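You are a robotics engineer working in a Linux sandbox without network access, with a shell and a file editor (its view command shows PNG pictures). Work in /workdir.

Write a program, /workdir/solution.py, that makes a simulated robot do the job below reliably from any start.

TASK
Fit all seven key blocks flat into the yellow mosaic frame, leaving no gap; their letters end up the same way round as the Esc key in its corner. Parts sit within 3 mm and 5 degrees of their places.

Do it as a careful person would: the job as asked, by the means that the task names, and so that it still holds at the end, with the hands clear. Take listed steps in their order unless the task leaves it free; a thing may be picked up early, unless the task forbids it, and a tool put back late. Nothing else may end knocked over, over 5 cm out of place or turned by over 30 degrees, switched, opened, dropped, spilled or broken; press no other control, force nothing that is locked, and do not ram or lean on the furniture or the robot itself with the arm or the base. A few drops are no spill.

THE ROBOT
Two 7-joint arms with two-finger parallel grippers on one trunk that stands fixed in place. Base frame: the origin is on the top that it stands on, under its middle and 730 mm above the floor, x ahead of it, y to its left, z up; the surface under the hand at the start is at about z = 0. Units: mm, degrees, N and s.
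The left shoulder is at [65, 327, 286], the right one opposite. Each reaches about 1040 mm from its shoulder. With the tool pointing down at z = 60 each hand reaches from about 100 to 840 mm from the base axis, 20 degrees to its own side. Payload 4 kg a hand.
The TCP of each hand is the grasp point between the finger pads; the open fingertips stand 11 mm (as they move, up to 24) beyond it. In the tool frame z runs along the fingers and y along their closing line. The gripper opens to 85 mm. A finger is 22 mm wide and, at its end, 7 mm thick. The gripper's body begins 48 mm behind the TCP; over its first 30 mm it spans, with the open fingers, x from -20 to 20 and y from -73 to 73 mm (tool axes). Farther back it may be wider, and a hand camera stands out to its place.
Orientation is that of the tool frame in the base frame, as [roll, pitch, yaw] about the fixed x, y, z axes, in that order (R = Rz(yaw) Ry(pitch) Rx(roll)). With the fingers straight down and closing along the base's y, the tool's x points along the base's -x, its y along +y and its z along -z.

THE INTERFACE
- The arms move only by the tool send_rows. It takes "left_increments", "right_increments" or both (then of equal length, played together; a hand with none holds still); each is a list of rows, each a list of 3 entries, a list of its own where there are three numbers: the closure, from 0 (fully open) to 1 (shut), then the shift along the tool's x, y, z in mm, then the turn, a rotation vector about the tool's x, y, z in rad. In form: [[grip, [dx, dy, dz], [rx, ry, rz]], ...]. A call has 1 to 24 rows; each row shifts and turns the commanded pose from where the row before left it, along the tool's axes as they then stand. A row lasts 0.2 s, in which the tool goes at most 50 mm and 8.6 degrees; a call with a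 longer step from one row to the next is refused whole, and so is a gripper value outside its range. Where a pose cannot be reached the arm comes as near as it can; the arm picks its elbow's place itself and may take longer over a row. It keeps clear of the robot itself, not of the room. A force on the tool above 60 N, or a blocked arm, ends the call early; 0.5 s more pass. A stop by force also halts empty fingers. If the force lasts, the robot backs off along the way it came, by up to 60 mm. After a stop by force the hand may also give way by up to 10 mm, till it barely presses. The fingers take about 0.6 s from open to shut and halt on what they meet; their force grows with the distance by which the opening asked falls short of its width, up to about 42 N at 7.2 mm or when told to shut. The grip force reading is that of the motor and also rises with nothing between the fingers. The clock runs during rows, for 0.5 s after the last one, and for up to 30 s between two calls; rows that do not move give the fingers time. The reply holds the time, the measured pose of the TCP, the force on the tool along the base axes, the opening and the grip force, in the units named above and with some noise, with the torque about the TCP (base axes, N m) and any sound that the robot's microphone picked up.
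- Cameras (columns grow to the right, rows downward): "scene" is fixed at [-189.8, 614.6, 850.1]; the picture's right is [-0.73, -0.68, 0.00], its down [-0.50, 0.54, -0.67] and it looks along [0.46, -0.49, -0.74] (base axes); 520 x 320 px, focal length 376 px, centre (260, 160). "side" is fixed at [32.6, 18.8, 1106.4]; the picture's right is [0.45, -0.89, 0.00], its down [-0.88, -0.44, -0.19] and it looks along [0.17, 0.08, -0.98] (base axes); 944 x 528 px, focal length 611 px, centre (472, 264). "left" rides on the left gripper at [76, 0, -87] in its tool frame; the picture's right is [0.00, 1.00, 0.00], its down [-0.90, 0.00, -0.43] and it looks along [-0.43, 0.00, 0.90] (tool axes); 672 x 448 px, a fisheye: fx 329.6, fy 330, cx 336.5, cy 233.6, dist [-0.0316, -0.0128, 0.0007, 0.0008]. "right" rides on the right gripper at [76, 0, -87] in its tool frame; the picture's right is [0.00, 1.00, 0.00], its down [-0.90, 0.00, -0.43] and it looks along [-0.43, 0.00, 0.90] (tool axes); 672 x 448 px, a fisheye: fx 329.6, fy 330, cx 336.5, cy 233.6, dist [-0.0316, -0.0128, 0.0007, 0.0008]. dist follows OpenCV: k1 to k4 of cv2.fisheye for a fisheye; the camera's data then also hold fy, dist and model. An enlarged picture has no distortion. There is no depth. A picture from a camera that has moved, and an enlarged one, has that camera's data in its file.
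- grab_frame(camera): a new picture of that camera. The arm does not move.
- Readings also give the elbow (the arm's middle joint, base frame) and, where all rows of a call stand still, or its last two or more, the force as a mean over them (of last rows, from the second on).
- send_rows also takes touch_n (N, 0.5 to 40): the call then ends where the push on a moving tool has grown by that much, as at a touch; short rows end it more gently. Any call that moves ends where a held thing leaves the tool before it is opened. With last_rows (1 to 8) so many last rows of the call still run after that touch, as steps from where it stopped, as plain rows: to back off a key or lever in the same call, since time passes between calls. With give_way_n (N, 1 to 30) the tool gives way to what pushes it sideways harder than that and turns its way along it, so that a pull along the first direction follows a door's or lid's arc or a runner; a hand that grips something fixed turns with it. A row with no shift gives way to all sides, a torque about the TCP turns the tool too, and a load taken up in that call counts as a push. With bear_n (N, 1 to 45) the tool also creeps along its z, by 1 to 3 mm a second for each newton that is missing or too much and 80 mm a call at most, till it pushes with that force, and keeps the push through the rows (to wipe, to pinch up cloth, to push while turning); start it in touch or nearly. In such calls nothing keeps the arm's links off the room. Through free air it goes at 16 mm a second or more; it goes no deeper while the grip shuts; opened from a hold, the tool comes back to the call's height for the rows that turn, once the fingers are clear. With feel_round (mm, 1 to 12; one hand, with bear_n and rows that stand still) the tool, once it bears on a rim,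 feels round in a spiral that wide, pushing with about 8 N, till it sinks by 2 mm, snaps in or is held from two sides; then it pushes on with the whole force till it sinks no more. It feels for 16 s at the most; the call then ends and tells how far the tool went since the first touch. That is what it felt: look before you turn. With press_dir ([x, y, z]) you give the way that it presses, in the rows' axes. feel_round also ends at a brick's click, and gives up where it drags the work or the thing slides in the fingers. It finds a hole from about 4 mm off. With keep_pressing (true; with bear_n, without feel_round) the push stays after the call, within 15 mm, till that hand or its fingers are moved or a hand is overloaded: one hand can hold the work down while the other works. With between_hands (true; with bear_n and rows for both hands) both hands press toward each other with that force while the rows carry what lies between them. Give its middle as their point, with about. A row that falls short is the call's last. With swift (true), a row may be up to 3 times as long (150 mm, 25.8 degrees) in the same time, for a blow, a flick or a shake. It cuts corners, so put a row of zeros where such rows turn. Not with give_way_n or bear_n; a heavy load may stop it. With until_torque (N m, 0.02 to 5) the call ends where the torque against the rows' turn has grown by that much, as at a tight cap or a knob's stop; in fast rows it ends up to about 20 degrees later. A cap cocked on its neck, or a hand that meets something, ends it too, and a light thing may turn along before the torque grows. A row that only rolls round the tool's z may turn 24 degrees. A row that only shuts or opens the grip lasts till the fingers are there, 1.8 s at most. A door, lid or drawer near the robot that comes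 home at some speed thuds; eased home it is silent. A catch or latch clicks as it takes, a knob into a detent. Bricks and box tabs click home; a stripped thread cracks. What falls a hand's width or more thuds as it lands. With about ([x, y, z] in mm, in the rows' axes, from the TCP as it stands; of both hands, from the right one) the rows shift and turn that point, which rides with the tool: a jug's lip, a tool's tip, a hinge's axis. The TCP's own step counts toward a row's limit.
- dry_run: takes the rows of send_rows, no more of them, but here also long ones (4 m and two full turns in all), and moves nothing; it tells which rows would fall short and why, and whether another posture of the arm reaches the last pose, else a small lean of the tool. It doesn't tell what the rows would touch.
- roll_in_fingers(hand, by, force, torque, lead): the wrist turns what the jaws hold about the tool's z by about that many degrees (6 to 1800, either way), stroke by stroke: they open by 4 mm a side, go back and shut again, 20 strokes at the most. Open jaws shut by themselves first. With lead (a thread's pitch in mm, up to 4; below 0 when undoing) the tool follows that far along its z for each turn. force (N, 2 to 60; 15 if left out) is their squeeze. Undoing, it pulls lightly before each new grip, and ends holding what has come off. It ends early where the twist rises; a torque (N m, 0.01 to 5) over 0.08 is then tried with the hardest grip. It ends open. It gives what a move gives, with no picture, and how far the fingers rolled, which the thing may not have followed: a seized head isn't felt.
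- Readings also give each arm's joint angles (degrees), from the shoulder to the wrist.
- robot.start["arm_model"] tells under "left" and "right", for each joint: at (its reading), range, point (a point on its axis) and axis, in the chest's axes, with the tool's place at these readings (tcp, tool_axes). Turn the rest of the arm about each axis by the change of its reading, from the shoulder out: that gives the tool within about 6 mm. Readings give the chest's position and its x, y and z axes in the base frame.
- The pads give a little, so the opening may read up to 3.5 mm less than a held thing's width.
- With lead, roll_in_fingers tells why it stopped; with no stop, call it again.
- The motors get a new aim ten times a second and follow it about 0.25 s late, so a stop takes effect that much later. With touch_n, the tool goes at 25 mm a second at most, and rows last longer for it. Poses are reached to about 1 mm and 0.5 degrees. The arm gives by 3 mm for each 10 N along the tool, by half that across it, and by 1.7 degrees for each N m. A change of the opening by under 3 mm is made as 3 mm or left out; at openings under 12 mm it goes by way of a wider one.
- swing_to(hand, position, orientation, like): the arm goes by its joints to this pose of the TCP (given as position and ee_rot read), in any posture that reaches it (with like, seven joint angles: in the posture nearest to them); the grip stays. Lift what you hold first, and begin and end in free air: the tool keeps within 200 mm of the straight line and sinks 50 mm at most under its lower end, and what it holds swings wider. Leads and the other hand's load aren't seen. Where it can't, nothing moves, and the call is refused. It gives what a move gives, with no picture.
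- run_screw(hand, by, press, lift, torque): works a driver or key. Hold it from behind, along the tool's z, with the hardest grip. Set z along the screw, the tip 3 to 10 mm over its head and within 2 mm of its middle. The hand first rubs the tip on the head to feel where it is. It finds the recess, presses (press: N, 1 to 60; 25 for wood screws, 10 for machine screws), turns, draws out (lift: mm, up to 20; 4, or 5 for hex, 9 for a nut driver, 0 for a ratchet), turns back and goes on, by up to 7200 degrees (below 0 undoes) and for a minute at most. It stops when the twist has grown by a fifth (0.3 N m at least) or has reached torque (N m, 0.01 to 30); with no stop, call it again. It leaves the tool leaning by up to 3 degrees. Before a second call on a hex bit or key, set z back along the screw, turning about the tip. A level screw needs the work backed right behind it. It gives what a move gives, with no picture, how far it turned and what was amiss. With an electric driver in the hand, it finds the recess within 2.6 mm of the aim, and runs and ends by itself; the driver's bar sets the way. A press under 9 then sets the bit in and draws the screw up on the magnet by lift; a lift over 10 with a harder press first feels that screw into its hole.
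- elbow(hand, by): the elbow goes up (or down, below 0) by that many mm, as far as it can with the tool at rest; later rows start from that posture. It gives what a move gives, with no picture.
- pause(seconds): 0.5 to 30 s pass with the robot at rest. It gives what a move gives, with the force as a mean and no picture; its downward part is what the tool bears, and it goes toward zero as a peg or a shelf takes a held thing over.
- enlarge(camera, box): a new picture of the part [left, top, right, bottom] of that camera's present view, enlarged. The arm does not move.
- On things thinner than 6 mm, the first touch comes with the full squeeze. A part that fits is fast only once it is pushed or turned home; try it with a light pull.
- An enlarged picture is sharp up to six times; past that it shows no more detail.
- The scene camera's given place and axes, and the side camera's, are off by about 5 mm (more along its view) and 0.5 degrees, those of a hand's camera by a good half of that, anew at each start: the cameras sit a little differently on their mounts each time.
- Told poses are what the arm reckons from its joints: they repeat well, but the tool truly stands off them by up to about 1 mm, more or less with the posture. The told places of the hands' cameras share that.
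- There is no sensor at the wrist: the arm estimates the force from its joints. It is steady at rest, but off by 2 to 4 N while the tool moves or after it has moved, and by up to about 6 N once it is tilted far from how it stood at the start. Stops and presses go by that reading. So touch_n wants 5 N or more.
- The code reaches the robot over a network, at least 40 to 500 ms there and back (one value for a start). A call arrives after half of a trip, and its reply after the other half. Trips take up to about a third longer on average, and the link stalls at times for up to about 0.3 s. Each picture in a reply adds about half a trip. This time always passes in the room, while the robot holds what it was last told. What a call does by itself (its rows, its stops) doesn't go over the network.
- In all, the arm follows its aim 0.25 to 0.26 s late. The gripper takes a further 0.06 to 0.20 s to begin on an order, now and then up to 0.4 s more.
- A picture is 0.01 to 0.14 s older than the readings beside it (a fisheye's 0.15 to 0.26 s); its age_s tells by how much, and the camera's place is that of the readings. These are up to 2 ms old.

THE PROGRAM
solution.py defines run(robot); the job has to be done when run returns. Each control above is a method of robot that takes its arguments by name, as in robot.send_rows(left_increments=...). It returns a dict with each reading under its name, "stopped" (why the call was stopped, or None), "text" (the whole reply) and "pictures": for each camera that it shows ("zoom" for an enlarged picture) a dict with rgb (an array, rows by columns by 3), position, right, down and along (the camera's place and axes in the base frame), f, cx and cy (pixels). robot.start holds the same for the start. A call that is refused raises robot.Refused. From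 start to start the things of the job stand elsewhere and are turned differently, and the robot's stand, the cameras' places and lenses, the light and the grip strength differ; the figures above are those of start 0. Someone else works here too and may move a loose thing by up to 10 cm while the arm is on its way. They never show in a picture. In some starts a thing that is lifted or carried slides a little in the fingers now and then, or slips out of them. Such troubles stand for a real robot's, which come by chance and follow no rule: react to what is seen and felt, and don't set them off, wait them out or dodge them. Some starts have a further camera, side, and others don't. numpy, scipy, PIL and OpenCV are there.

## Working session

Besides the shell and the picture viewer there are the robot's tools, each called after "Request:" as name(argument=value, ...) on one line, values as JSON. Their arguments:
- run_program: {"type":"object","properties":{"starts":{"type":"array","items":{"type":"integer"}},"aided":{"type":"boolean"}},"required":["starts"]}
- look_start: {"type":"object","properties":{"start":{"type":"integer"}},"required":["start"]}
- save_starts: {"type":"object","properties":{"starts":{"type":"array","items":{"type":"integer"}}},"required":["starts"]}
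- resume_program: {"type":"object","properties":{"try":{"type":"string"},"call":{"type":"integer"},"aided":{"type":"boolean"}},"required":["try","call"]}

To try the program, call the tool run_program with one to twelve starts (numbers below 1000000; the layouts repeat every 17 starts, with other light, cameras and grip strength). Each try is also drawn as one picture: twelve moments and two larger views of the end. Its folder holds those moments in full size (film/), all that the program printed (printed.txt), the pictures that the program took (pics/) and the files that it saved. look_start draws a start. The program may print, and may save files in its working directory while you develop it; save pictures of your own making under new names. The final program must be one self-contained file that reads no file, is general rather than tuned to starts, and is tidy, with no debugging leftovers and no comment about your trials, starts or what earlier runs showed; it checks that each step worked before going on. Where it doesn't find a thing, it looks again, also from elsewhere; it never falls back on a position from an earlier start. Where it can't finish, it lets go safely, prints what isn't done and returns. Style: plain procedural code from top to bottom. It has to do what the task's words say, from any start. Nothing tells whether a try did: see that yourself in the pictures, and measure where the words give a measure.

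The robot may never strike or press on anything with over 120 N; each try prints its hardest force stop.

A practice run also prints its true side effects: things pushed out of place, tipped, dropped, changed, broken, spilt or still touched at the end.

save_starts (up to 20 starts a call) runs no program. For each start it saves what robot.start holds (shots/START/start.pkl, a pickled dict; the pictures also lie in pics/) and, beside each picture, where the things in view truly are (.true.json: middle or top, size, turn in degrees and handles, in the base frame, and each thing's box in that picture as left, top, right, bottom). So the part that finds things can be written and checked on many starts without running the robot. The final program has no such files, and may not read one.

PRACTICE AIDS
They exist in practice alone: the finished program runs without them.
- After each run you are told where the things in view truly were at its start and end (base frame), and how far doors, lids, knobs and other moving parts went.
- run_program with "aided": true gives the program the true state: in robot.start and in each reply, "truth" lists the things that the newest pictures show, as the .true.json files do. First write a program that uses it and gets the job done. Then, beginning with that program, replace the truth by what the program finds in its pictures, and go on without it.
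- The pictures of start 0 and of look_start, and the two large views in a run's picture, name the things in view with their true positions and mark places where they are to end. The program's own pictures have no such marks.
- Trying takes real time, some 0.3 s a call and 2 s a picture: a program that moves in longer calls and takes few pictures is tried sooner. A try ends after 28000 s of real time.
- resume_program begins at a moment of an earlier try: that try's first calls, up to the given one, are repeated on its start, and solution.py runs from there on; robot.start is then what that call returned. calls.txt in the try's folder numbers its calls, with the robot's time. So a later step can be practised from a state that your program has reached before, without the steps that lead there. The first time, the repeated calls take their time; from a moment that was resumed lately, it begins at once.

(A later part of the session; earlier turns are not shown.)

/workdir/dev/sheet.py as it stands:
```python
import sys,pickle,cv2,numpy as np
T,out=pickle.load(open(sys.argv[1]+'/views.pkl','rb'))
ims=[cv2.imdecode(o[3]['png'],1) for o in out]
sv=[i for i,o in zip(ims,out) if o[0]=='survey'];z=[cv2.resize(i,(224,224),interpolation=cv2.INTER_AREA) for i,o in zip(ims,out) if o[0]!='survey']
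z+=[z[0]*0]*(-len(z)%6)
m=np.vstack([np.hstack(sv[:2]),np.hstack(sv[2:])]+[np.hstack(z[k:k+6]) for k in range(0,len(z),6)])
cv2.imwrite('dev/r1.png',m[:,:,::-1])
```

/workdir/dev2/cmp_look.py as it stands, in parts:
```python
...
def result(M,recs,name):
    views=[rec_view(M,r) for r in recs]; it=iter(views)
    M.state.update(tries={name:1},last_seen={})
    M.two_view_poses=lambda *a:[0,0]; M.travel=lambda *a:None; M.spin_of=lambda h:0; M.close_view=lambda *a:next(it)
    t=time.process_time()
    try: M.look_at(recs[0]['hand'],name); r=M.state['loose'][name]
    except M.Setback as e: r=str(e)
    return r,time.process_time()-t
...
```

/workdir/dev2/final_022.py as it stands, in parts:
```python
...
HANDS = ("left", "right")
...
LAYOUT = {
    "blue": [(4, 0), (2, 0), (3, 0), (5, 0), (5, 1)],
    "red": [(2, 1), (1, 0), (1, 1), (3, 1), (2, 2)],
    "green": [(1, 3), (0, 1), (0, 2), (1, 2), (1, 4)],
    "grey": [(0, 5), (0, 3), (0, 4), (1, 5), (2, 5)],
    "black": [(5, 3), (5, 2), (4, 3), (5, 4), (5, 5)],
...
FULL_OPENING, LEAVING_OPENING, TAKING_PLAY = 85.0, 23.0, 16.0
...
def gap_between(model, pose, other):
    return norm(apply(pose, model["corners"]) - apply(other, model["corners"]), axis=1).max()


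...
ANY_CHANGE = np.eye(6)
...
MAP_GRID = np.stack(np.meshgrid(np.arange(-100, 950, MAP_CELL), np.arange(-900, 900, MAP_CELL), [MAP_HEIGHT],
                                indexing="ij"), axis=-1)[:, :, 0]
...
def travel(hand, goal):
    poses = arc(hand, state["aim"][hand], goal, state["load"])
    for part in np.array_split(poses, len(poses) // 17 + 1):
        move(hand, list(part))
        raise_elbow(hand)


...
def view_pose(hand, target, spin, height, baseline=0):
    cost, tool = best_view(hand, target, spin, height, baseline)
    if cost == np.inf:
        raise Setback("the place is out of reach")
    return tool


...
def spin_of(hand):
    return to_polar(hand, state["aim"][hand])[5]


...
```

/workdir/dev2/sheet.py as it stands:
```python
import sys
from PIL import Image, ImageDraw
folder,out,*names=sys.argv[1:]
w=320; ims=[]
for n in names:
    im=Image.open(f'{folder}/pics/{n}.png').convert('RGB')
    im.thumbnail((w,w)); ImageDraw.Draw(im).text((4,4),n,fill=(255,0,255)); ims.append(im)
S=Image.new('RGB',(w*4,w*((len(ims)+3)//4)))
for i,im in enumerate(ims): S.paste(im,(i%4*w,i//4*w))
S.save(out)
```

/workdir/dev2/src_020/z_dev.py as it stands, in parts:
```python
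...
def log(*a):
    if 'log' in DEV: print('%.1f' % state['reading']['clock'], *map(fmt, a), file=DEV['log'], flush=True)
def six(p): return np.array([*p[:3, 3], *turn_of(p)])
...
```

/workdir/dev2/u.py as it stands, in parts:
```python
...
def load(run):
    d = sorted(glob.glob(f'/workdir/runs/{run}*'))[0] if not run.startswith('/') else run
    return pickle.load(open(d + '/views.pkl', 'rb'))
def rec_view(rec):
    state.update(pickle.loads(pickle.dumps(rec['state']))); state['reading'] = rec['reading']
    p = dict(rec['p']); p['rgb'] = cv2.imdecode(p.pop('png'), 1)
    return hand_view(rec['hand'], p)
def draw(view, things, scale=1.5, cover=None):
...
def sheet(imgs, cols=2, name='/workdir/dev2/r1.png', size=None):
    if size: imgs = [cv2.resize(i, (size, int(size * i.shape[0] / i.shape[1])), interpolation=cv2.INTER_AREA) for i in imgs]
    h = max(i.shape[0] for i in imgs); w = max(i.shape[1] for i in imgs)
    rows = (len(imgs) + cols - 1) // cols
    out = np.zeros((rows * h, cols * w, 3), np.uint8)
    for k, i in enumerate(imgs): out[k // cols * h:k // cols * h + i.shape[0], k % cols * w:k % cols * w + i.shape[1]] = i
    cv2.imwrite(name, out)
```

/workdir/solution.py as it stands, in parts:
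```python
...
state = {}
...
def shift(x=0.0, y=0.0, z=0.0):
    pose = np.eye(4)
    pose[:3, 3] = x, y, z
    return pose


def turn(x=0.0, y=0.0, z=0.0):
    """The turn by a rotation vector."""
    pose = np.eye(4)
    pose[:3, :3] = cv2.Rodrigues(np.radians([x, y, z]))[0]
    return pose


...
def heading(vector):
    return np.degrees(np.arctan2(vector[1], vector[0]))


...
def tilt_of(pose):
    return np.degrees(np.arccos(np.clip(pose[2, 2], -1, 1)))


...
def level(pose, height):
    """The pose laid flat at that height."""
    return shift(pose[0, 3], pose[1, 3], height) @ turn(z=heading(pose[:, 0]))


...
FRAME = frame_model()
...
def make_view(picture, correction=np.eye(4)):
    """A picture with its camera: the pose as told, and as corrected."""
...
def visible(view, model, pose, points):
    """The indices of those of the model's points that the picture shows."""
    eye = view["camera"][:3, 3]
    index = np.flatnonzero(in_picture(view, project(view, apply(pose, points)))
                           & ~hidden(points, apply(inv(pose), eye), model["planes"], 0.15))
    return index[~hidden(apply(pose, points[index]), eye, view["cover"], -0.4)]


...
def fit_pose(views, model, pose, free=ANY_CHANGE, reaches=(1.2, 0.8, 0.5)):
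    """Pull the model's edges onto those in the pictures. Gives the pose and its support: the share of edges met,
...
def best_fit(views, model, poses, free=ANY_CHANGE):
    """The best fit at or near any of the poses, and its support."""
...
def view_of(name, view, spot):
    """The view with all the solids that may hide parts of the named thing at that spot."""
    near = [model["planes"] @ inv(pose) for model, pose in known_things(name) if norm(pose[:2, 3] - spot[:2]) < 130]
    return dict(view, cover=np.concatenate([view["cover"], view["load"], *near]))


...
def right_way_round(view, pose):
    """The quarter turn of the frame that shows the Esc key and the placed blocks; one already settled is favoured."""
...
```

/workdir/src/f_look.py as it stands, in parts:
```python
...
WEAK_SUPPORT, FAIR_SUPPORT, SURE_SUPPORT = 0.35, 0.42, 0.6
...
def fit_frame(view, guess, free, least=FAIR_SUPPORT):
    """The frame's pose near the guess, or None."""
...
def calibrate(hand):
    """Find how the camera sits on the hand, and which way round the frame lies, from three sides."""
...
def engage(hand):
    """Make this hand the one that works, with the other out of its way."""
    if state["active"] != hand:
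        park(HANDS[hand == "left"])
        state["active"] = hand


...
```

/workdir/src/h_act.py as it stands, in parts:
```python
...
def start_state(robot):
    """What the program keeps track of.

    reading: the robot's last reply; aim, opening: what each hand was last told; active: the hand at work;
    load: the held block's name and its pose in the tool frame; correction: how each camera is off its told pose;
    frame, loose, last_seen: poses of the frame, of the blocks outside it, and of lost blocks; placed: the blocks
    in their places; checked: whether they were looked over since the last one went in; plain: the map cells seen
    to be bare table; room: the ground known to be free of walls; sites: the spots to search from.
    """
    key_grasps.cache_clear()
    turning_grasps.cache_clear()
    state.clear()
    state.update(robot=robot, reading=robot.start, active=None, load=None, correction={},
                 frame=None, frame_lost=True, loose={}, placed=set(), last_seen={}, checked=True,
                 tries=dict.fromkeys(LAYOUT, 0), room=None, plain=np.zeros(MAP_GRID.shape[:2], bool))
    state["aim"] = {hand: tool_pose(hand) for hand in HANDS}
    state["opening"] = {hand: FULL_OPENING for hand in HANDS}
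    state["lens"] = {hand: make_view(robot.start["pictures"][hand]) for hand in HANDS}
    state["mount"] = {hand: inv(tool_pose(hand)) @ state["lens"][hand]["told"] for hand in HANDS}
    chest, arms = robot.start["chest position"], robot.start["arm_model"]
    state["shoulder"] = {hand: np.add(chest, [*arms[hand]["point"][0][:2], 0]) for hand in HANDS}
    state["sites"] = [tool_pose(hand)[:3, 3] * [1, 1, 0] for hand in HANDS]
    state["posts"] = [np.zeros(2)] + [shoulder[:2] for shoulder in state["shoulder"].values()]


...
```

Request:
run_program(starts=[65,66,67,68,69,70,71,72,73,74,75,76], aided=false)

```text
start 65: the program ran to its end; ended at 968 s after 482 calls; force stops 0; side effects: none; picture: runs/022_start65/film.png
truly, at the start (base frame, mm): mosaic frame middle [385.0, 150.0, 14.0], turned -11.0 degrees; blue key block middle [318.0, -278.0, 21.0], turned -3.0 degrees; red key block middle [483.0, -18.0, 23.0], turned 6.0 degrees; cream key block middle [350.0, 397.0, 26.0], turned -86.0 degrees; green key block middle [398.0, -192.0, 26.0], turned 90.0 degrees; black key block middle [310.0, 288.0, 26.0], turned 96.0 degrees; orange key block middle [468.0, 522.0, 23.0], turned -130.0 degrees; grey key block middle [494.0, 342.0, 21.0], turned -19.0 degrees; right block board middle [350.0, -132.0, 5.0], turned -89.0 degrees; left block board middle [342.0, 422.0, 5.0], turned -85.0 degrees
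truly, at the end (base frame, mm): mosaic frame middle [385.0, 150.0, 14.0], turned -11.0 degrees; blue key block middle [412.0, 184.0, 28.0], turned -11.0 degrees; red key block middle [382.0, 180.0, 28.0], turned -11.0 degrees; cream key block middle [350.0, 397.0, 26.0], turned -86.0 degrees; green key block middle [347.0, 158.0, 28.0], turned -12.0 degrees; black key block middle [310.0, 288.0, 26.0], turned 96.0 degrees; orange key block middle [468.0, 522.0, 23.0], turned -130.0 degrees; grey key block middle [494.0, 342.0, 21.0], turned -19.0 degrees
move_block grey: the frame is not where it was
move_block grey: the frame is not where it was
move_block grey: the frame is not where it was
move_block grey: the frame is not where it was
move_block black: the frame is not where it was
move_block black: the frame is not where it was
move_block black: the frame is not where it was
move_block black: the frame is not where it was
move_block orange: the frame is not where it was
move_block orange: the frame is not where it was
move_block orange: the frame is not where it was
move_block orange: the frame is not where it was
move_block cream: the frame is not where it was
move_block cream: the frame is not where it was
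move_block cream: the frame is not where it was
move_block cream: the frame is not where it was
move_block grey: the frame is not where it was
move_block grey: the frame is not where it was
move_block grey: the frame is not where it was
move_block grey: the frame is not where it was
move_block black: the frame is not where it was
move_block black: the frame is not where it was
move_block black: the frame is not where it was
move_block black: the frame is not where it was
move_block orange: the frame is not where it was
move_block orange: the frame is not where it was
move_block orange: the frame is not where it was
move_block orange: the frame is not where it was
move_block cream: the frame is not where it was
move_block cream: the frame is not where it was
move_block cream: the views of the frame do not agree
move_block cream: the frame is not where it was
Not done: these blocks are not in their places: grey, black, orange, cream

start 66: the program ran to its end; ended at 501 s after 226 calls; force stops 0; side effects: none; picture: runs/022_start66/film.png
truly, at the start (base frame, mm): mosaic frame middle [467.0, 10.0, 14.0], turned 138.0 degrees; blue key block middle [448.0, -319.0, 26.0], turned -171.0 degrees; red key block middle [347.0, -382.0, 23.0], turned 1.0 degrees; cream key block middle [289.0, 320.0, 26.0], turned -108.0 degrees; green key block middle [323.0, -267.0, 26.0], turned 177.0 degrees; black key block middle [401.0, 283.0, 26.0], turned 116.0 degrees; orange key block middle [396.0, 475.0, 26.0], turned -103.0 degrees; grey key block middle [463.0, 404.0, 24.0], turned 18.0 degrees; right block board middle [365.0, -247.0, 5.0], turned -92.0 degrees; left block board middle [315.0, 363.0, 5.0], turned -106.0 degrees
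truly, at the end (base frame, mm): mosaic frame middle [467.0, 10.0, 14.0], turned 138.0 degrees; blue key block middle [427.0, -5.0, 28.0], turned 138.0 degrees; red key block middle [455.0, -18.0, 28.0], turned 138.0 degrees; cream key block middle [454.0, 9.0, 28.0], turned 138.0 degrees; green key block middle [496.0, -16.0, 28.0], turned 138.0 degrees; black key block middle [451.0, 50.0, 28.0], turned 138.0 degrees; orange key block middle [486.0, 45.0, 28.0], turned 138.0 degrees; grey key block middle [508.0, 12.0, 28.0], turned 138.0 degrees
Done: all seven blocks lie flat in the frame.

start 67: the program ran to its end; ended at 470 s after 256 calls; force stops 0; side effects: none; picture: runs/022_start67/film.png
truly, at the start (base frame, mm): mosaic frame middle [300.0, 190.0, 14.0], turned 71.0 degrees; blue key block middle [368.0, 37.0, 17.0], turned -22.0 degrees; red key block middle [217.0, -133.0, 26.0], turned -87.0 degrees; cream key block middle [193.0, 438.0, 26.0], turned -167.0 degrees; green key block middle [310.0, -207.0, 26.0], turned -146.0 degrees; black key block middle [375.0, 447.0, 22.0], turned 112.0 degrees; orange key block middle [183.0, 549.0, 26.0], turned 4.0 degrees; grey key block middle [362.0, 585.0, 26.0], turned 88.0 degrees; right block board middle [260.0, -109.0, 5.0], turned -94.0 degrees; left block board middle [236.0, 492.0, 5.0], turned -92.0 degrees
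truly, at the end (base frame, mm): mosaic frame middle [300.0, 190.0, 14.0], turned 71.0 degrees; blue key block middle [270.0, 221.0, 28.0], turned 71.0 degrees; red key block middle [270.0, 191.0, 28.0], turned 71.0 degrees; cream key block middle [294.0, 202.0, 28.0], turned 71.0 degrees; green key block middle [288.0, 154.0, 28.0], turned 70.0 degrees; black key block middle [330.0, 220.0, 28.0], turned 71.0 degrees; orange key block middle [339.0, 186.0, 28.0], turned 71.0 degrees; grey key block middle [318.0, 153.0, 28.0], turned 70.0 degrees
move_block green: the fingers did not close on it
move_block green: it is not where it was
Done: all seven blocks lie flat in the frame.

start 68: the program ran to its end; ended at 492 s after 234 calls; force stops 0; side effects: none; picture: runs/022_start68/film.png
truly, at the start (base frame, mm): mosaic frame middle [260.0, 69.0, 14.0], turned 35.0 degrees; blue key block middle [353.0, -317.0, 26.0], turned -138.0 degrees; red key block middle [268.0, -189.0, 26.0], turned 160.0 degrees; cream key block middle [308.0, 319.0, 26.0], turned -111.0 degrees; green key block middle [394.0, -199.0, 26.0], turned -16.0 degrees; black key block middle [392.0, 321.0, 26.0], turned 161.0 degrees; orange key block middle [261.0, 516.0, 26.0], turned -126.0 degrees; grey key block middle [427.0, 478.0, 26.0], turned -129.0 degrees; right block board middle [320.0, -228.0, 5.0], turned -106.0 degrees; left block board middle [313.0, 433.0, 5.0], turned -85.0 degrees
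truly, at the end (base frame, mm): mosaic frame middle [260.0, 69.0, 14.0], turned 35.0 degrees; blue key block middle [254.0, 111.0, 28.0], turned 35.0 degrees; red key block middle [235.0, 87.0, 28.0], turned 35.0 degrees; cream key block middle [262.0, 81.0, 28.0], turned 36.0 degrees; green key block middle [228.0, 47.0, 28.0], turned 35.0 degrees; black key block middle [303.0, 75.0, 28.0], turned 35.0 degrees; orange key block middle [290.0, 43.0, 28.0], turned 35.0 degrees; grey key block middle [253.0, 29.0, 28.0], turned 35.0 degrees
Done: all seven blocks lie flat in the frame.

start 69: the program ran to its end; ended at 420 s after 232 calls; force stops 0; side effects: none; picture: runs/022_start69/film.png
truly, at the start (base frame, mm): mosaic frame middle [387.0, 179.0, 14.0], turned -165.0 degrees; blue key block middle [413.0, -135.0, 26.0], turned 35.0 degrees; red key block middle [240.0, -45.0, 26.0], turned 53.0 degrees; cream key block middle [291.0, 411.0, 26.0], turned 20.0 degrees; green key block middle [273.0, -152.0, 26.0], turned 37.0 degrees; black key block middle [422.0, 401.0, 23.0], turned -124.0 degrees; orange key block middle [234.0, 549.0, 26.0], turned -7.0 degrees; grey key block middle [350.0, 580.0, 26.0], turned -11.0 degrees; left block board middle [288.0, 475.0, 5.0], turned -89.0 degrees; right block board middle [299.0, -143.0, 5.0], turned -78.0 degrees
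truly, at the end (base frame, mm): mosaic frame middle [387.0, 179.0, 14.0], turned -165.0 degrees; blue key block middle [379.0, 137.0, 28.0], turned -165.0 degrees; red key block middle [404.0, 154.0, 28.0], turned -165.0 degrees; cream key block middle [381.0, 168.0, 28.0], turned -165.0 degrees; green key block middle [424.0, 189.0, 28.0], turned -165.0 degrees; black key block middle [346.0, 188.0, 28.0], turned -165.0 degrees; orange key block middle [369.0, 214.0, 28.0], turned -165.0 degrees; grey key block middle [408.0, 214.0, 28.0], turned -165.0 degrees
Done: all seven blocks lie flat in the frame.

start 70: the program ran to its end; ended at 500 s after 267 calls; force stops 0; side effects: none; picture: runs/022_start70/film.png
truly, at the start (base frame, mm): mosaic frame middle [270.0, 189.0, 14.0], turned 157.0 degrees; blue key block middle [462.0, -84.0, 18.0], turned -71.0 degrees; red key block middle [321.0, 38.0, 24.0], turned -111.0 degrees; cream key block middle [429.0, 327.0, 17.0], turned 154.0 degrees; green key block middle [364.0, -185.0, 26.0], turned -90.0 degrees; black key block middle [439.0, 445.0, 22.0], turned -149.0 degrees; orange key block middle [281.0, 616.0, 22.0], turned 180.0 degrees; grey key block middle [322.0, 404.0, 26.0], turned 167.0 degrees; right block board middle [296.0, -108.0, 5.0], turned -73.0 degrees; left block board middle [298.0, 480.0, 5.0], turned -90.0 degrees
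truly, at the end (base frame, mm): mosaic frame middle [270.0, 189.0, 14.0], turned 157.0 degrees; blue key block middle [237.0, 160.0, 28.0], turned 157.0 degrees; red key block middle [268.0, 158.0, 28.0], turned 157.0 degrees; cream key block middle [258.0, 182.0, 28.0], turned 157.0 degrees; green key block middle [306.0, 174.0, 28.0], turned 157.0 degrees; black key block middle [242.0, 220.0, 28.0], turned 158.0 degrees; orange key block middle [276.0, 227.0, 28.0], turned 157.0 degrees; grey key block middle [307.0, 204.0, 28.0], turned 157.0 degrees
move_block blue: it is not where it was
Done: all seven blocks lie flat in the frame.

start 71: the program ran to its end; ended at 437 s after 246 calls; force stops 0; side effects: none; picture: runs/022_start71/film.png
truly, at the start (base frame, mm): mosaic frame middle [325.0, 118.0, 14.0], turned -42.0 degrees; blue key block middle [279.0, -75.0, 26.0], turned 62.0 degrees; red key block middle [221.0, 2.0, 26.0], turned -151.0 degrees; cream key block middle [529.0, 340.0, 26.0], turned -145.0 degrees; green key block middle [83.0, -151.0, 26.0], turned 153.0 degrees; black key block middle [546.0, 242.0, 26.0], turned 41.0 degrees; orange key block middle [566.0, 422.0, 26.0], turned -42.0 degrees; grey key block middle [692.0, 324.0, 26.0], turned 74.0 degrees; left block board middle [562.0, 344.0, 5.0], turned -138.0 degrees; right block board middle [179.0, -86.0, 5.0], turned -134.0 degrees
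truly, at the end (base frame, mm): mosaic frame middle [325.0, 118.0, 14.0], turned -42.0 degrees; blue key block middle [365.0, 134.0, 28.0], turned -42.0 degrees; red key block middle [337.0, 146.0, 28.0], turned -42.0 degrees; cream key block middle [338.0, 119.0, 28.0], turned -42.0 degrees; green key block middle [296.0, 144.0, 28.0], turned -42.0 degrees; black key block middle [341.0, 78.0, 28.0], turned -42.0 degrees; orange key block middle [306.0, 83.0, 28.0], turned -42.0 degrees; grey key block middle [284.0, 116.0, 28.0], turned -42.0 degrees
move_block red: it is not where it was
Done: all seven blocks lie flat in the frame.

start 72: the program ran to its end; ended at 426 s after 228 calls; force stops 0; side effects: none; picture: runs/022_start72/film.png
truly, at the start (base frame, mm): mosaic frame middle [368.0, 196.0, 14.0], turned 10.0 degrees; blue key block middle [435.0, -128.0, 25.0], turned 68.0 degrees; red key block middle [391.0, 46.0, 26.0], turned -85.0 degrees; cream key block middle [242.0, 614.0, 26.0], turned -175.0 degrees; green key block middle [279.0, 40.0, 23.0], turned 1.0 degrees; black key block middle [397.0, 453.0, 22.0], turned 4.0 degrees; orange key block middle [329.0, 565.0, 26.0], turned -3.0 degrees; grey key block middle [316.0, 349.0, 21.0], turned -160.0 degrees; right block board middle [303.0, -96.0, 5.0], turned -82.0 degrees; left block board middle [261.0, 495.0, 5.0], turned -85.0 degrees
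truly, at the end (base frame, mm): mosaic frame middle [368.0, 196.0, 14.0], turned 10.0 degrees; blue key block middle [380.0, 237.0, 28.0], turned 10.0 degrees; red key block middle [354.0, 222.0, 28.0], turned 10.0 degrees; cream key block middle [376.0, 206.0, 28.0], turned 10.0 degrees; green key block middle [330.0, 189.0, 28.0], turned 10.0 degrees; black key block middle [409.0, 183.0, 28.0], turned 10.0 degrees; orange key block middle [384.0, 159.0, 28.0], turned 10.0 degrees; grey key block middle [344.0, 162.0, 28.0], turned 10.0 degrees
Done: all seven blocks lie flat in the frame.

start 73: the program ran to its end; ended at 552 s after 246 calls; force stops 0; side effects: none; picture: runs/022_start73/film.png
truly, at the start (base frame, mm): mosaic frame middle [395.0, -230.0, 14.0], turned -56.0 degrees; blue key block middle [439.0, -600.0, 26.0], turned 175.0 degrees; red key block middle [363.0, -403.0, 23.0], turned -77.0 degrees; cream key block middle [315.0, 39.0, 26.0], turned -154.0 degrees; green key block middle [288.0, -585.0, 26.0], turned -101.0 degrees; black key block middle [418.0, 5.0, 26.0], turned -126.0 degrees; orange key block middle [476.0, 97.0, 22.0], turned 116.0 degrees; grey key block middle [295.0, 189.0, 20.0], turned 30.0 degrees; left block board middle [339.0, 38.0, 5.0], turned -92.0 degrees; right block board middle [348.0, -548.0, 5.0], turned -109.0 degrees
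truly, at the end (base frame, mm): mosaic frame middle [395.0, -230.0, 14.0], turned -56.0 degrees; blue key block middle [438.0, -224.0, 28.0], turned -56.0 degrees; red key block middle [414.0, -205.0, 28.0], turned -56.0 degrees; cream key block middle [409.0, -232.0, 28.0], turned -56.0 degrees; green key block middle [373.0, -198.0, 28.0], turned -57.0 degrees; black key block middle [401.0, -273.0, 28.0], turned -57.0 degrees; orange key block middle [369.0, -260.0, 28.0], turned -56.0 degrees; grey key block middle [355.0, -222.0, 28.0], turned -56.0 degrees
move_block red: the fingers did not close on it
move_block red: it is not where it was
Done: all seven blocks lie flat in the frame.

start 74: the program ran to its end; ended at 427 s after 229 calls; force stops 0; side effects: none; picture: runs/022_start74/film.png
truly, at the start (base frame, mm): mosaic frame middle [362.0, 171.0, 14.0], turned -8.0 degrees; blue key block middle [423.0, -124.0, 26.0], turned 39.0 degrees; red key block middle [345.0, -253.0, 26.0], turned 175.0 degrees; cream key block middle [332.0, 322.0, 26.0], turned -172.0 degrees; green key block middle [392.0, 5.0, 22.0], turned -134.0 degrees; black key block middle [454.0, 318.0, 26.0], turned 159.0 degrees; orange key block middle [378.0, 542.0, 26.0], turned -179.0 degrees; grey key block middle [279.0, 515.0, 26.0], turned -159.0 degrees; left block board middle [348.0, 418.0, 5.0], turned -89.0 degrees; right block board middle [372.0, -143.0, 5.0], turned -84.0 degrees
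truly, at the end (base frame, mm): mosaic frame middle [362.0, 171.0, 14.0], turned -8.0 degrees; blue key block middle [387.0, 207.0, 28.0], turned -8.0 degrees; red key block middle [357.0, 201.0, 28.0], turned -8.0 degrees; cream key block middle [374.0, 180.0, 28.0], turned -8.0 degrees; green key block middle [324.0, 177.0, 28.0], turned -9.0 degrees; black key block middle [398.0, 148.0, 28.0], turned -8.0 degrees; orange key block middle [366.0, 133.0, 28.0], turned -8.0 degrees; grey key block middle [329.0, 147.0, 28.0], turned -8.0 degrees
Done: all seven blocks lie flat in the frame.

start 75: the program ran to its end; ended at 432 s after 235 calls; force stops 0; side effects: none; picture: runs/022_start75/film.png
truly, at the start (base frame, mm): mosaic frame middle [342.0, 106.0, 14.0], turned -11.0 degrees; blue key block middle [360.0, -147.0, 26.0], turned -156.0 degrees; red key block middle [250.0, -202.0, 26.0], turned 89.0 degrees; cream key block middle [232.0, 361.0, 26.0], turned 89.0 degrees; green key block middle [332.0, -326.0, 26.0], turned -121.0 degrees; black key block middle [303.0, 280.0, 25.0], turned 159.0 degrees; orange key block middle [313.0, 461.0, 26.0], turned -39.0 degrees; grey key block middle [400.0, 450.0, 26.0], turned -179.0 degrees; left block board middle [295.0, 412.0, 5.0], turned -98.0 degrees; right block board middle [309.0, -211.0, 5.0], turned -85.0 degrees
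truly, at the end (base frame, mm): mosaic frame middle [342.0, 106.0, 14.0], turned -11.0 degrees; blue key block middle [369.0, 140.0, 28.0], turned -11.0 degrees; red key block middle [339.0, 136.0, 28.0], turned -11.0 degrees; cream key block middle [353.0, 114.0, 28.0], turned -11.0 degrees; green key block middle [304.0, 114.0, 28.0], turned -12.0 degrees; black key block middle [376.0, 80.0, 28.0], turned -11.0 degrees; orange key block middle [343.0, 67.0, 28.0], turned -11.0 degrees; grey key block middle [308.0, 83.0, 28.0], turned -11.0 degrees
Done: all seven blocks lie flat in the frame.

start 76: the program ran to its end; ended at 569 s after 274 calls; force stops 0; side effects: none; picture: runs/022_start76/film.png
truly, at the start (base frame, mm): mosaic frame middle [240.0, 200.0, 14.0], turned 62.0 degrees; blue key block middle [393.0, 85.0, 18.0], turned -2.0 degrees; red key block middle [250.0, 29.0, 25.0], turned -86.0 degrees; cream key block middle [285.0, 358.0, 26.0], turned 174.0 degrees; green key block middle [314.0, -188.0, 26.0], turned 40.0 degrees; black key block middle [298.0, 447.0, 26.0], turned 6.0 degrees; orange key block middle [257.0, 530.0, 26.0], turned -98.0 degrees; grey key block middle [321.0, 626.0, 20.0], turned 29.0 degrees; right block board middle [336.0, -92.0, 5.0], turned -83.0 degrees; left block board middle [285.0, 475.0, 5.0], turned -89.0 degrees
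truly, at the end (base frame, mm): mosaic frame middle [240.0, 200.0, 14.0], turned 62.0 degrees; blue key block middle [215.0, 235.0, 28.0], turned 62.0 degrees; red key block middle [210.0, 205.0, 28.0], turned 62.0 degrees; cream key block middle [235.0, 213.0, 28.0], turned 62.0 degrees; green key block middle [222.0, 166.0, 28.0], turned 62.0 degrees; black key block middle [274.0, 225.0, 28.0], turned 62.0 degrees; orange key block middle [278.0, 191.0, 28.0], turned 62.0 degrees; grey key block middle [252.0, 161.0, 28.0], turned 62.0 degrees
move_block blue: the fingers did not close on it
move_block blue: it is not where it was
Done: all seven blocks lie flat in the frame.
```

```bash
cd /workdir && ls runs/022_start65/pics | grep png | sed -n 36,80p | tr '\n' ' '; echo; sed -n 112,150p runs/022_start65/calls.txt | tr '\n' ';'
```

```text
125_zoom.png 133_zoom.png 135_zoom.png 141_zoom.png 147_zoom.png 151_left.png 152_zoom.png 155_zoom.png 159_zoom.png 164_left.png 165_zoom.png 167_zoom.png 172_zoom.png 176_left.png 177_zoom.png 179_zoom.png 184_zoom.png 188_left.png 189_zoom.png 192_zoom.png 196_zoom.png 200_left.png 201_zoom.png 204_zoom.png 207_zoom.png 211_left.png 212_zoom.png 215_zoom.png 218_zoom.png 222_left.png 223_zoom.png 226_zoom.png 230_zoom.png 234_left.png 235_zoom.png 238_zoom.png 242_zoom.png 246_left.png 247_zoom.png 250_zoom.png 253_zoom.png 257_left.png 258_zoom.png 260_zoom.png 265_zoom.png 
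112 238.2 s send_rows;113 240.8 s send_rows;114 241.1 s enlarge;115 245.1 s send_rows;116 246.5 s elbow;117 249.4 s send_rows;118 250.8 s elbow;119 251.1 s enlarge;120 252.7 s send_rows;121 253.9 s send_rows;122 257.4 s send_rows;123 257.6 s grab_frame;124 259.3 s enlarge;125 263.2 s send_rows;126 263.5 s enlarge;127 267.4 s send_rows;128 270.3 s send_rows;129 271.7 s elbow;130 272.0 s enlarge;131 273.8 s send_rows;132 274.9 s send_rows;133 278.4 s send_rows;134 278.7 s grab_frame;135 279.9 s enlarge;136 284.3 s send_rows;137 284.5 s enlarge;138 288.8 s send_rows;139 291.7 s send_rows;140 293.1 s elbow;141 293.4 s enlarge;142 295.1 s send_rows;143 296.2 s send_rows;144 299.7 s send_rows;145 300.0 s grab_frame;146 301.6 s enlarge;147 305.6 s send_rows;148 305.9 s enlarge;149 309.6 s send_rows;150 312.6 s send_rows;
```

```bash
cd /workdir && python dev2/sheet.py runs/022_start65 dev2/s65.png 135_zoom 141_zoom 147_zoom 151_left 152_zoom 155_zoom 159_zoom 165_zoom 167_zoom 172_zoom 179_zoom 184_zoom
```

```text
(no output)
```

View /workdir/dev2/s65.png

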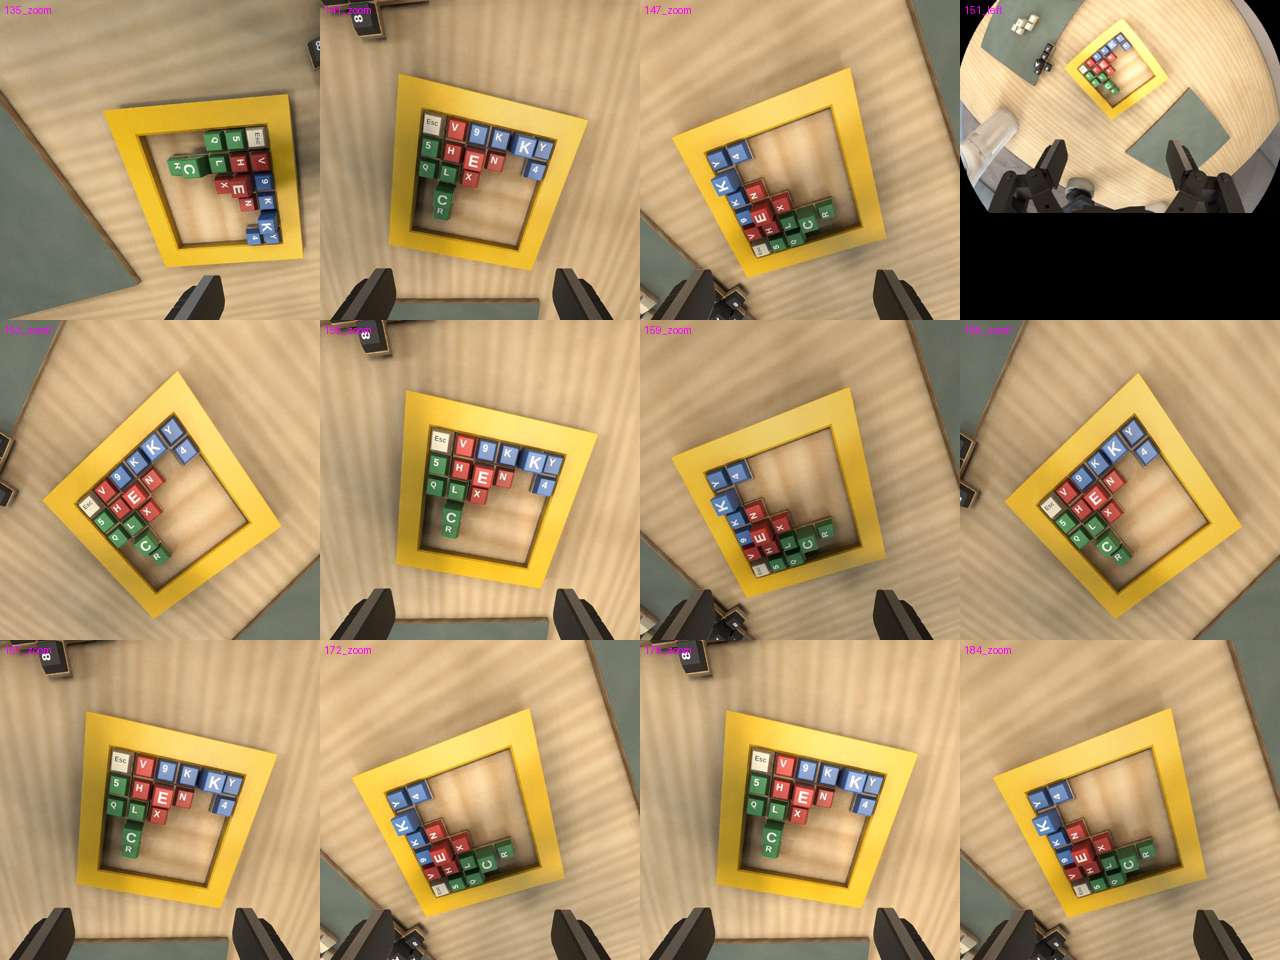

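```bash
cd /workdir && export OMP_NUM_THREADS=1 OPENBLAS_NUM_THREADS=1 && cat > dev2/rep65.py <<'EOF'
import sys, json, numpy as np
sys.path.insert(0,'/workdir'); sys.path.insert(0,'/workdir/dev2')
import solution as S
from u import draw, sheet
from PIL import Image
F='runs/022_start65'
def V(n):
    d=json.load(open(f'{F}/pics/{n}.json')); d['rgb']=np.array(Image.open(f'{F}/pics/{n}.png').convert('RGB'))
    v=S.make_view(d); v.update(cover=np.zeros((0,6,4)),load=np.zeros((0,6,4))); return v
def d(p): return (np.round(p[:3,3],1).tolist(), round(float(S.heading(p[:,0])),2), round(float(S.tilt_of(p)),2))
S.state.update(frame=S.shift(385,150,0)@S.turn(z=-11.3),placed={'blue','red','green'},loose={},correction={'right':1})
ims=[]
for n in ['141','147','152','155','159','165','167','172']:
    v=V(n+'_zoom'); guess=S.state['frame']
    views=[S.view_of('frame',v,guess[:3,3])]
    rough=[S.fit_pose(views,S.FRAME,guess@S.shift(*o),S.ANY_CHANGE,(5,3,2))[0] for o in [(0,0),*5*S.SQUARE]]
    p,s=S.best_fit(views,S.FRAME,[guess]+rough)
    q=S.right_way_round(v,p)
    print(n,d(guess),'->',d(p),round(s,3),'plain',round(S.fit_pose([v],S.FRAME,p)[1],3),'turn',d(q)[1], 'n esc',np.bincount(S.FRAME['parts'][S.visible(views[0],S.FRAME,p,S.FRAME['points'])]))
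    if n in('141','147'): ims.append(draw(v,[(S.FRAME,p,(255,0,255),'frame')],1.0))
    if s>0.42: S.state['frame']=S.level(q,0)
sheet(ims)
EOF
python dev2/rep65.py
```

```text
141 ([385.0, 150.0, 0.0], -11.3, 0.0) -> ([382.3, 142.2, -0.1], -11.33, 0.49) 0.751 plain 0.704 turn -11.33 n esc [409  24]
147 ([382.3, 142.2, 0.0], -11.33, 0.0) -> ([376.4, 135.9, -1.1], -11.37, 0.61) 0.402 plain 0.424 turn -11.37 n esc [399  16]
152 ([382.3, 142.2, 0.0], -11.33, 0.0) -> ([377.1, 146.4, -1.4], -11.39, 0.59) 0.721 plain 0.72 turn -11.39 n esc [478  32]
155 ([377.1, 146.4, 0.0], -11.39, 0.0) -> ([382.4, 142.2, -1.0], -11.4, 0.46) 0.77 plain 0.714 turn -11.4 n esc [426  20]
159 ([382.4, 142.2, 0.0], -11.4, 0.0) -> ([376.6, 135.9, -0.9], -11.36, 0.56) 0.403 plain 0.411 turn -11.36 n esc [400  17]
165 ([382.4, 142.2, 0.0], -11.4, 0.0) -> ([376.9, 146.7, -1.4], -11.4, 0.58) 0.69 plain 0.689 turn -11.4 n esc [478  32]
167 ([376.9, 146.7, 0.0], -11.4, 0.0) -> ([382.1, 142.3, -1.0], -11.41, 0.43) 0.763 plain 0.709 turn -11.41 n esc [408  20]
172 ([382.1, 142.3, 0.0], -11.41, 0.0) -> ([376.5, 135.8, -0.8], -11.37, 0.59) 0.404 plain 0.42 turn -11.37 n esc [401  16]
```

View /workdir/dev2/r1.png

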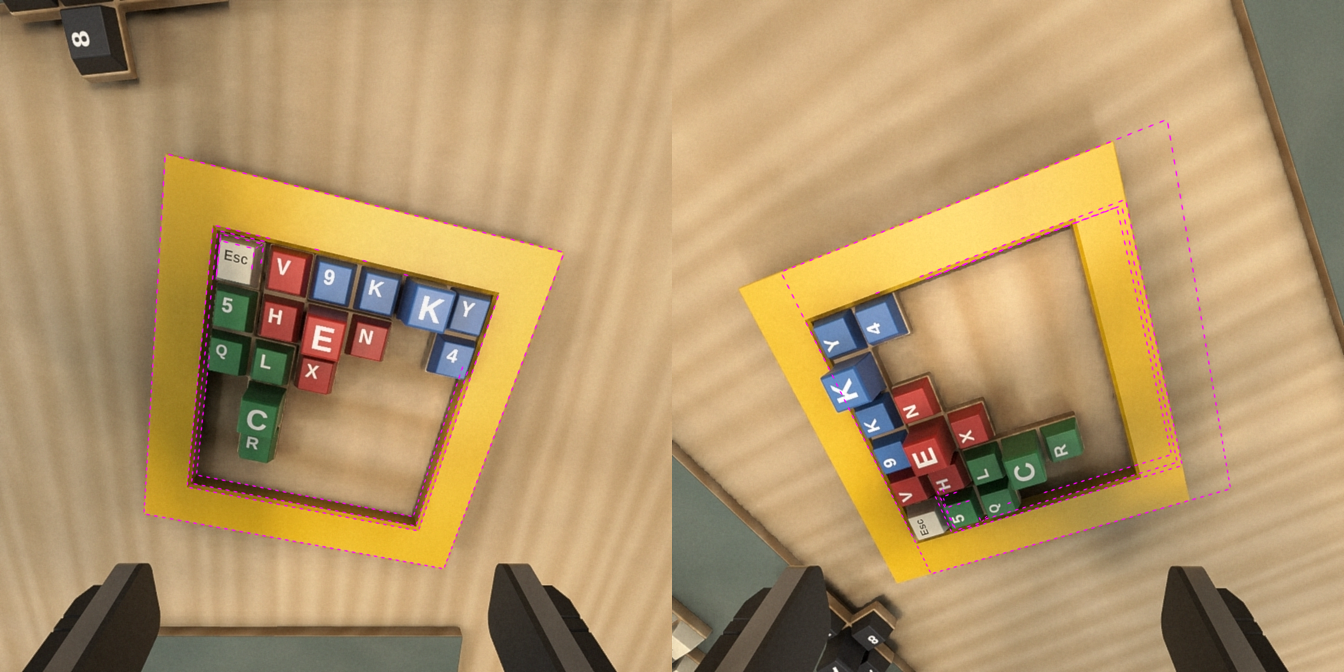

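```bash
cd /workdir && cp -r src dev2/src_022 && sed -n '/^def fit_frame/,/^def right_way/p;/^def calibrate/,/^def likely_fit/p;/^def search/,/^def survey/p' src/f_look.py && sed -n '/^def ready/,/^def recover/p' src/h_act.py; grep -n 'engage(' src/*.py
```

```text
def fit_frame(view, guess, free, least=FAIR_SUPPORT):
    """The frame's pose near the guess, or None."""
    views = [view_of("frame", view, guess[:3, 3])]
    rough = [fit_pose(views, FRAME, guess @ shift(*offset), free, (5, 3, 2))[0] for offset in [(0, 0), *5 * SQUARE]]
    pose, support = best_fit(views, FRAME, [guess] + rough, free)
    log("frame", support, six(inv(guess) @ pose))  # dev
    return pose if support > least and abs(pose[2, 3]) < 25 and tilt_of(pose) < 5 else None


def right_way_round(view, pose):
def calibrate(hand):
    """Find how the camera sits on the hand, and which way round the frame lies, from three sides."""
    sights = []
    side = np.copysign(1, spin_of(hand))
    for spin in (120 * side, 0, -120 * side):
        travel(hand, view_pose(hand, state["frame"][:3, 3], spin, 150))
        view = close_view(hand, frame_top(), 120)
        pose = fit_frame(view, state["frame"], ANY_CHANGE)
        if pose is None:
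            state["frame_lost"] = True
            raise Setback("the frame is not where it was")
        pose = right_way_round(view, pose)
        state["frame"] = level(pose, 0)
        sights.append((view["told"], inv(view["camera"]) @ pose))

    def misses(guess):
        correction, frame = shift(*guess[:3]) @ turn(*guess[3:6]), shift(*guess[6:8]) @ turn(z=guess[8])
        errors = [inv(frame) @ told @ correction @ sight for told, sight in sights]
        scaled = [[*error[:3, 3] / 0.5, *turn_of(error) / 0.1] for error in errors]
        return np.concatenate([guess[:3] / 3, guess[3:6] / 0.4] + scaled)

    result = least_squares(misses, [0] * 6 + [*state["frame"][:2, 3], heading(state["frame"][:, 0])])
    log("calibration", result.x, result.fun[6:])  # dev
    state["frame"] = shift(*result.x[6:8]) @ turn(z=result.x[8])
    if abs(result.fun[6:]).max() > 5:
        raise Setback("the views of the frame do not agree")
    state["correction"][hand] = shift(*result.x[:3]) @ turn(*result.x[3:6])


def engage(hand):
    """Make this hand the one that works, with the other out of its way."""
    if state["active"] != hand:
        park(HANDS[hand == "left"])
        state["active"] = hand


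def likely_fit(view, name, poses, least):
def search(name=None):
    """Look from one place after another till the frame and the named block are known."""
    first = state["frame"] if state["frame_lost"] else state["last_seen"].get(name)
    lookouts = [] if first is None else [(first[:3, 3] * [1, 1, 0], 250)]
    lookouts += [(site, 360) for site in state["sites"]]
    for count, ((spot, height), spin) in enumerate(itertools.product(lookouts, (70, -110))):
        if not state["frame_lost"] and name not in missing_blocks():
            return
        hand = nearest_hand(spot)
        try:
            engage(hand)
            state["opening"][hand] = FULL_OPENING
            travel(hand, view_pose(hand, spot, spin, height))
            scan(hand, 0.13)
            if count < 2 and name in missing_blocks() and not state["frame_lost"]:
                comb(hand, name, frame_top() if count else spot)
        except Setback as setback:  # dev
            log("search", setback)  # dev
        except Setback:
            continue
    if state["frame_lost"] or name in missing_blocks():
        raise Setback("the frame is not to be found" if state["frame_lost"] else "it is not to be found")


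def survey():
def ready(hand):
    engage(hand)
    state["opening"][hand] = FULL_OPENING
    if hand not in state["correction"]:
        calibrate(hand)


def move_block(name):
    """Bring the block into its place, or else to a spot from which it can be taken there."""
    search(name)
    hand = nearest_hand(middle_of(BLOCKS[name], state["loose"][name]))
    ready(hand)
    look_at(hand, name)
    if is_seated(name, state["loose"][name]):
        del state["loose"][name]
        state["placed"].add(name)
        return
    if not place_is_free(name) and not in_frame(name):
        raise Setback("another block lies in its place")
    hand, grasp, goal = choose_plan(name)
    ready(hand)
    take(hand, name, grasp)
    if goal is None:
        fit_in(hand, name)
    else:
        travel(hand, goal @ grasp["tool"])
        put_down(hand)


def recover():
src/f_look.py:133:def engage(hand):
src/f_look.py:226:            engage(hand)
src/g_plan.py:184:            engage(hand)
src/h_act.py:181:    engage(hand)
```

```bash
cd /workdir && python - <<'EOF'
p='src/f_look.py'
s=open(p).read()
def sub(old,new):
    global s
    assert s.count(old)==1,old
    s=s.replace(old,new)
a=s.index('def fit_frame('); b=s.index('def right_way_round')
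s=s[:a]+'''def fit_frame(view, guess, free, least=FAIR_SUPPORT):
    """The frame's pose near the guess, or None; the search widens while the fit is not sure."""
    views, seeds = [view_of("frame", view, guess[:3, 3])], [guess]
    for spread in (5, 13, 21):
        offsets = itertools.product((-spread, 0, spread), repeat=2)
        seeds += [fit_pose(views, FRAME, guess @ shift(*offset), free, (5, 3, 2))[0] for offset in offsets]
        pose, support = best_fit(views, FRAME, seeds, free)
        log("frame", support, spread, six(inv(guess) @ pose))  # dev
        if support > SURE_SUPPORT:
            break
    return pose if support > least and abs(pose[2, 3]) < 25 and tilt_of(pose) < 5 else None


'''+s[b:]
sub('''    """Find how the camera sits on the hand, and which way round the frame lies, from three sides."""
    sights = []
    side = np.copysign(1, spin_of(hand))
    for spin in (120 * side, 0, -120 * side):
        travel(hand, view_pose(hand, state["frame"][:3, 3], spin, 150))
''','''    """Find how the camera sits on the hand, and which way round the frame lies, from three sides.
    Each further try looks from other ones."""
    sights, side = [], np.copysign(1, spin_of(hand))
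    veer, height = ((0, 150), (30, 175), (-30, 135))[state["calibrations"][hand] % 3]
    state["calibrations"][hand] += 1
    for spin in (120 * side, 0, -120 * side):
        travel(hand, view_pose(hand, state["frame"][:3, 3], spin + veer, height))
''')
sub('''    if abs(result.fun[6:]).max() > 5:
        raise''','''    if abs(result.fun[6:]).max() > 5:
        state["frame_lost"] = True
        raise''')
sub('''        state["active"] = hand


''','''        state["active"] = hand


def ready(hand):
    """Engage the hand, open, and with its camera calibrated if the frame is there to do it by."""
    engage(hand)
    state["opening"][hand] = FULL_OPENING
    if hand not in state["correction"] and not state["frame_lost"]:
        calibrate(hand)


''')
sub('''            engage(hand)
            state["opening"][hand] = FULL_OPENING
            travel(hand, view_pose(hand, spot, spin, height))
''','''            ready(hand)
            travel(hand, view_pose(hand, spot, spin, height))
''')
open(p,'w').write(s)
p='src/h_act.py'
s=open(p).read()
a=s.index('def ready('); b=s.index('def move_block')
s=s[:a]+s[b:]
sub('''                 tries=dict.fromkeys(LAYOUT, 0), room=None, plain=np.zeros(MAP_GRID.shape[:2], bool))
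''','''                 tries=dict.fromkeys(LAYOUT, 0), calibrations=dict.fromkeys(HANDS, 0),
                 room=None, plain=np.zeros(MAP_GRID.shape[:2], bool))
''')
open(p,'w').write(s)
EOF
./build.sh && export OMP_NUM_THREADS=1 OPENBLAS_NUM_THREADS=1 && python - <<'EOF'
import glob,re,numpy as np
res=[];off=[];sup=[]
for f in sorted(glob.glob('/workdir/runs/01[2-8]_*/log.txt')+glob.glob('/workdir/runs/021*/log.txt')):
    t=open(f).read()
    for m in re.finditer(r'calibration \[(.*?)\] \[(.*?)\]',t,re.S):
        x=np.array(m[1].split(),float); r=np.array(m[2].split(),float); res.append(abs(r).max()); off.append(np.linalg.norm(x[:3]))
    sup+=[float(x) for x in re.findall(r' frame (\d\.\d\d) ',t)]
print(len(res),np.percentile(res,[50,90,99,100]),np.percentile(off,[50,90,100]))
print(len(sup),np.percentile(sup,[0,1,2,5,10,25,50]), np.mean(np.array(sup)<0.6))
EOF
cat > dev2/cal_test.py <<'EOF'
from u import *
import time, importlib.util, json
from PIL import Image
spec=importlib.util.spec_from_file_location('old','/workdir/dev2/final_022.py'); O=importlib.util.module_from_spec(spec); spec.loader.exec_module(O)
O.state=S.state
F='/workdir/runs/022_start65'
def V(n):
    d=json.load(open(f'{F}/pics/{n}.json')); d['rgb']=np.array(Image.open(f'{F}/pics/{n}.png').convert('RGB'))
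    v=make_view(d); v.update(cover=np.zeros((0,6,4)),load=np.zeros((0,6,4))); return v
state.update(frame=shift(382.3,142.2,0)@turn(z=-11.3),placed={'blue','red','green'},loose={},correction={'right':1})
for n in ['147','159','172','184']:
    t=time.process_time(); p=fit_frame(V(n+'_zoom'),state['frame'],ANY_CHANGE); print(n,p[:3,3],heading(p[:,0]),round(time.process_time()-t,1))
rng=np.random.default_rng(0); tally={}
for d in sorted(glob.glob('/workdir/runs/017*')):
    R=[r for r in load(d) if 'calibrate' in r['tag']]
    for r in R[1::2]:
        v=rec_view(r); true=fit_frame(v,state['frame'],ANY_CHANGE)
        for dist in (10,16,22,28):
            a=rng.uniform(0,7); state['frame']=level(shift(dist*np.cos(a),dist*np.sin(a))@true@turn(z=rng.normal(0,1)),0)
            for M in (O,S):
                p=M.fit_frame(v,state['frame'],ANY_CHANGE)
                k='none' if p is None else 'ok' if gap_between(FRAME,p,true)<2 else 'wrong'
                tally[dist,M.__name__,k]=tally.get((dist,M.__name__,k),0)+1
for k in sorted(tally): print(k,tally[k])
EOF
cd dev2 && timeout 550 python cal_test.py
```

```text
1558 solution.py
70 [1.2   2.211 3.234 3.51 ] [3.37246792 6.12773987 9.70768768]
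1020 [0.03   0.1319 0.42   0.559  0.62   0.66   0.7   ] 0.06764705882352941
147 [380.33 155.5   -1.06] -11.382941056089908 1.7
159 [380.56 155.57  -0.91] -11.374736201769938 1.7
172 [380.43 155.43  -0.77] -11.372308365965793 2.2
184 [380.32 155.62  -0.74] -11.363868433752694 1.0
(10, 'old', 'ok') 34
(10, 'old', 'wrong') 2
(10, 'solution', 'ok') 36
(16, 'old', 'none') 7
(16, 'old', 'ok') 16
(16, 'old', 'wrong') 13
(16, 'solution', 'ok') 34
(16, 'solution', 'wrong') 2
(22, 'old', 'none') 27
(22, 'old', 'wrong') 9
(22, 'solution', 'none') 2
(22, 'solution', 'ok') 30
(22, 'solution', 'wrong') 4
(28, 'old', 'none') 28
(28, 'old', 'wrong') 8
(28, 'solution', 'none') 7
(28, 'solution', 'ok') 19
(28, 'solution', 'wrong') 10
```

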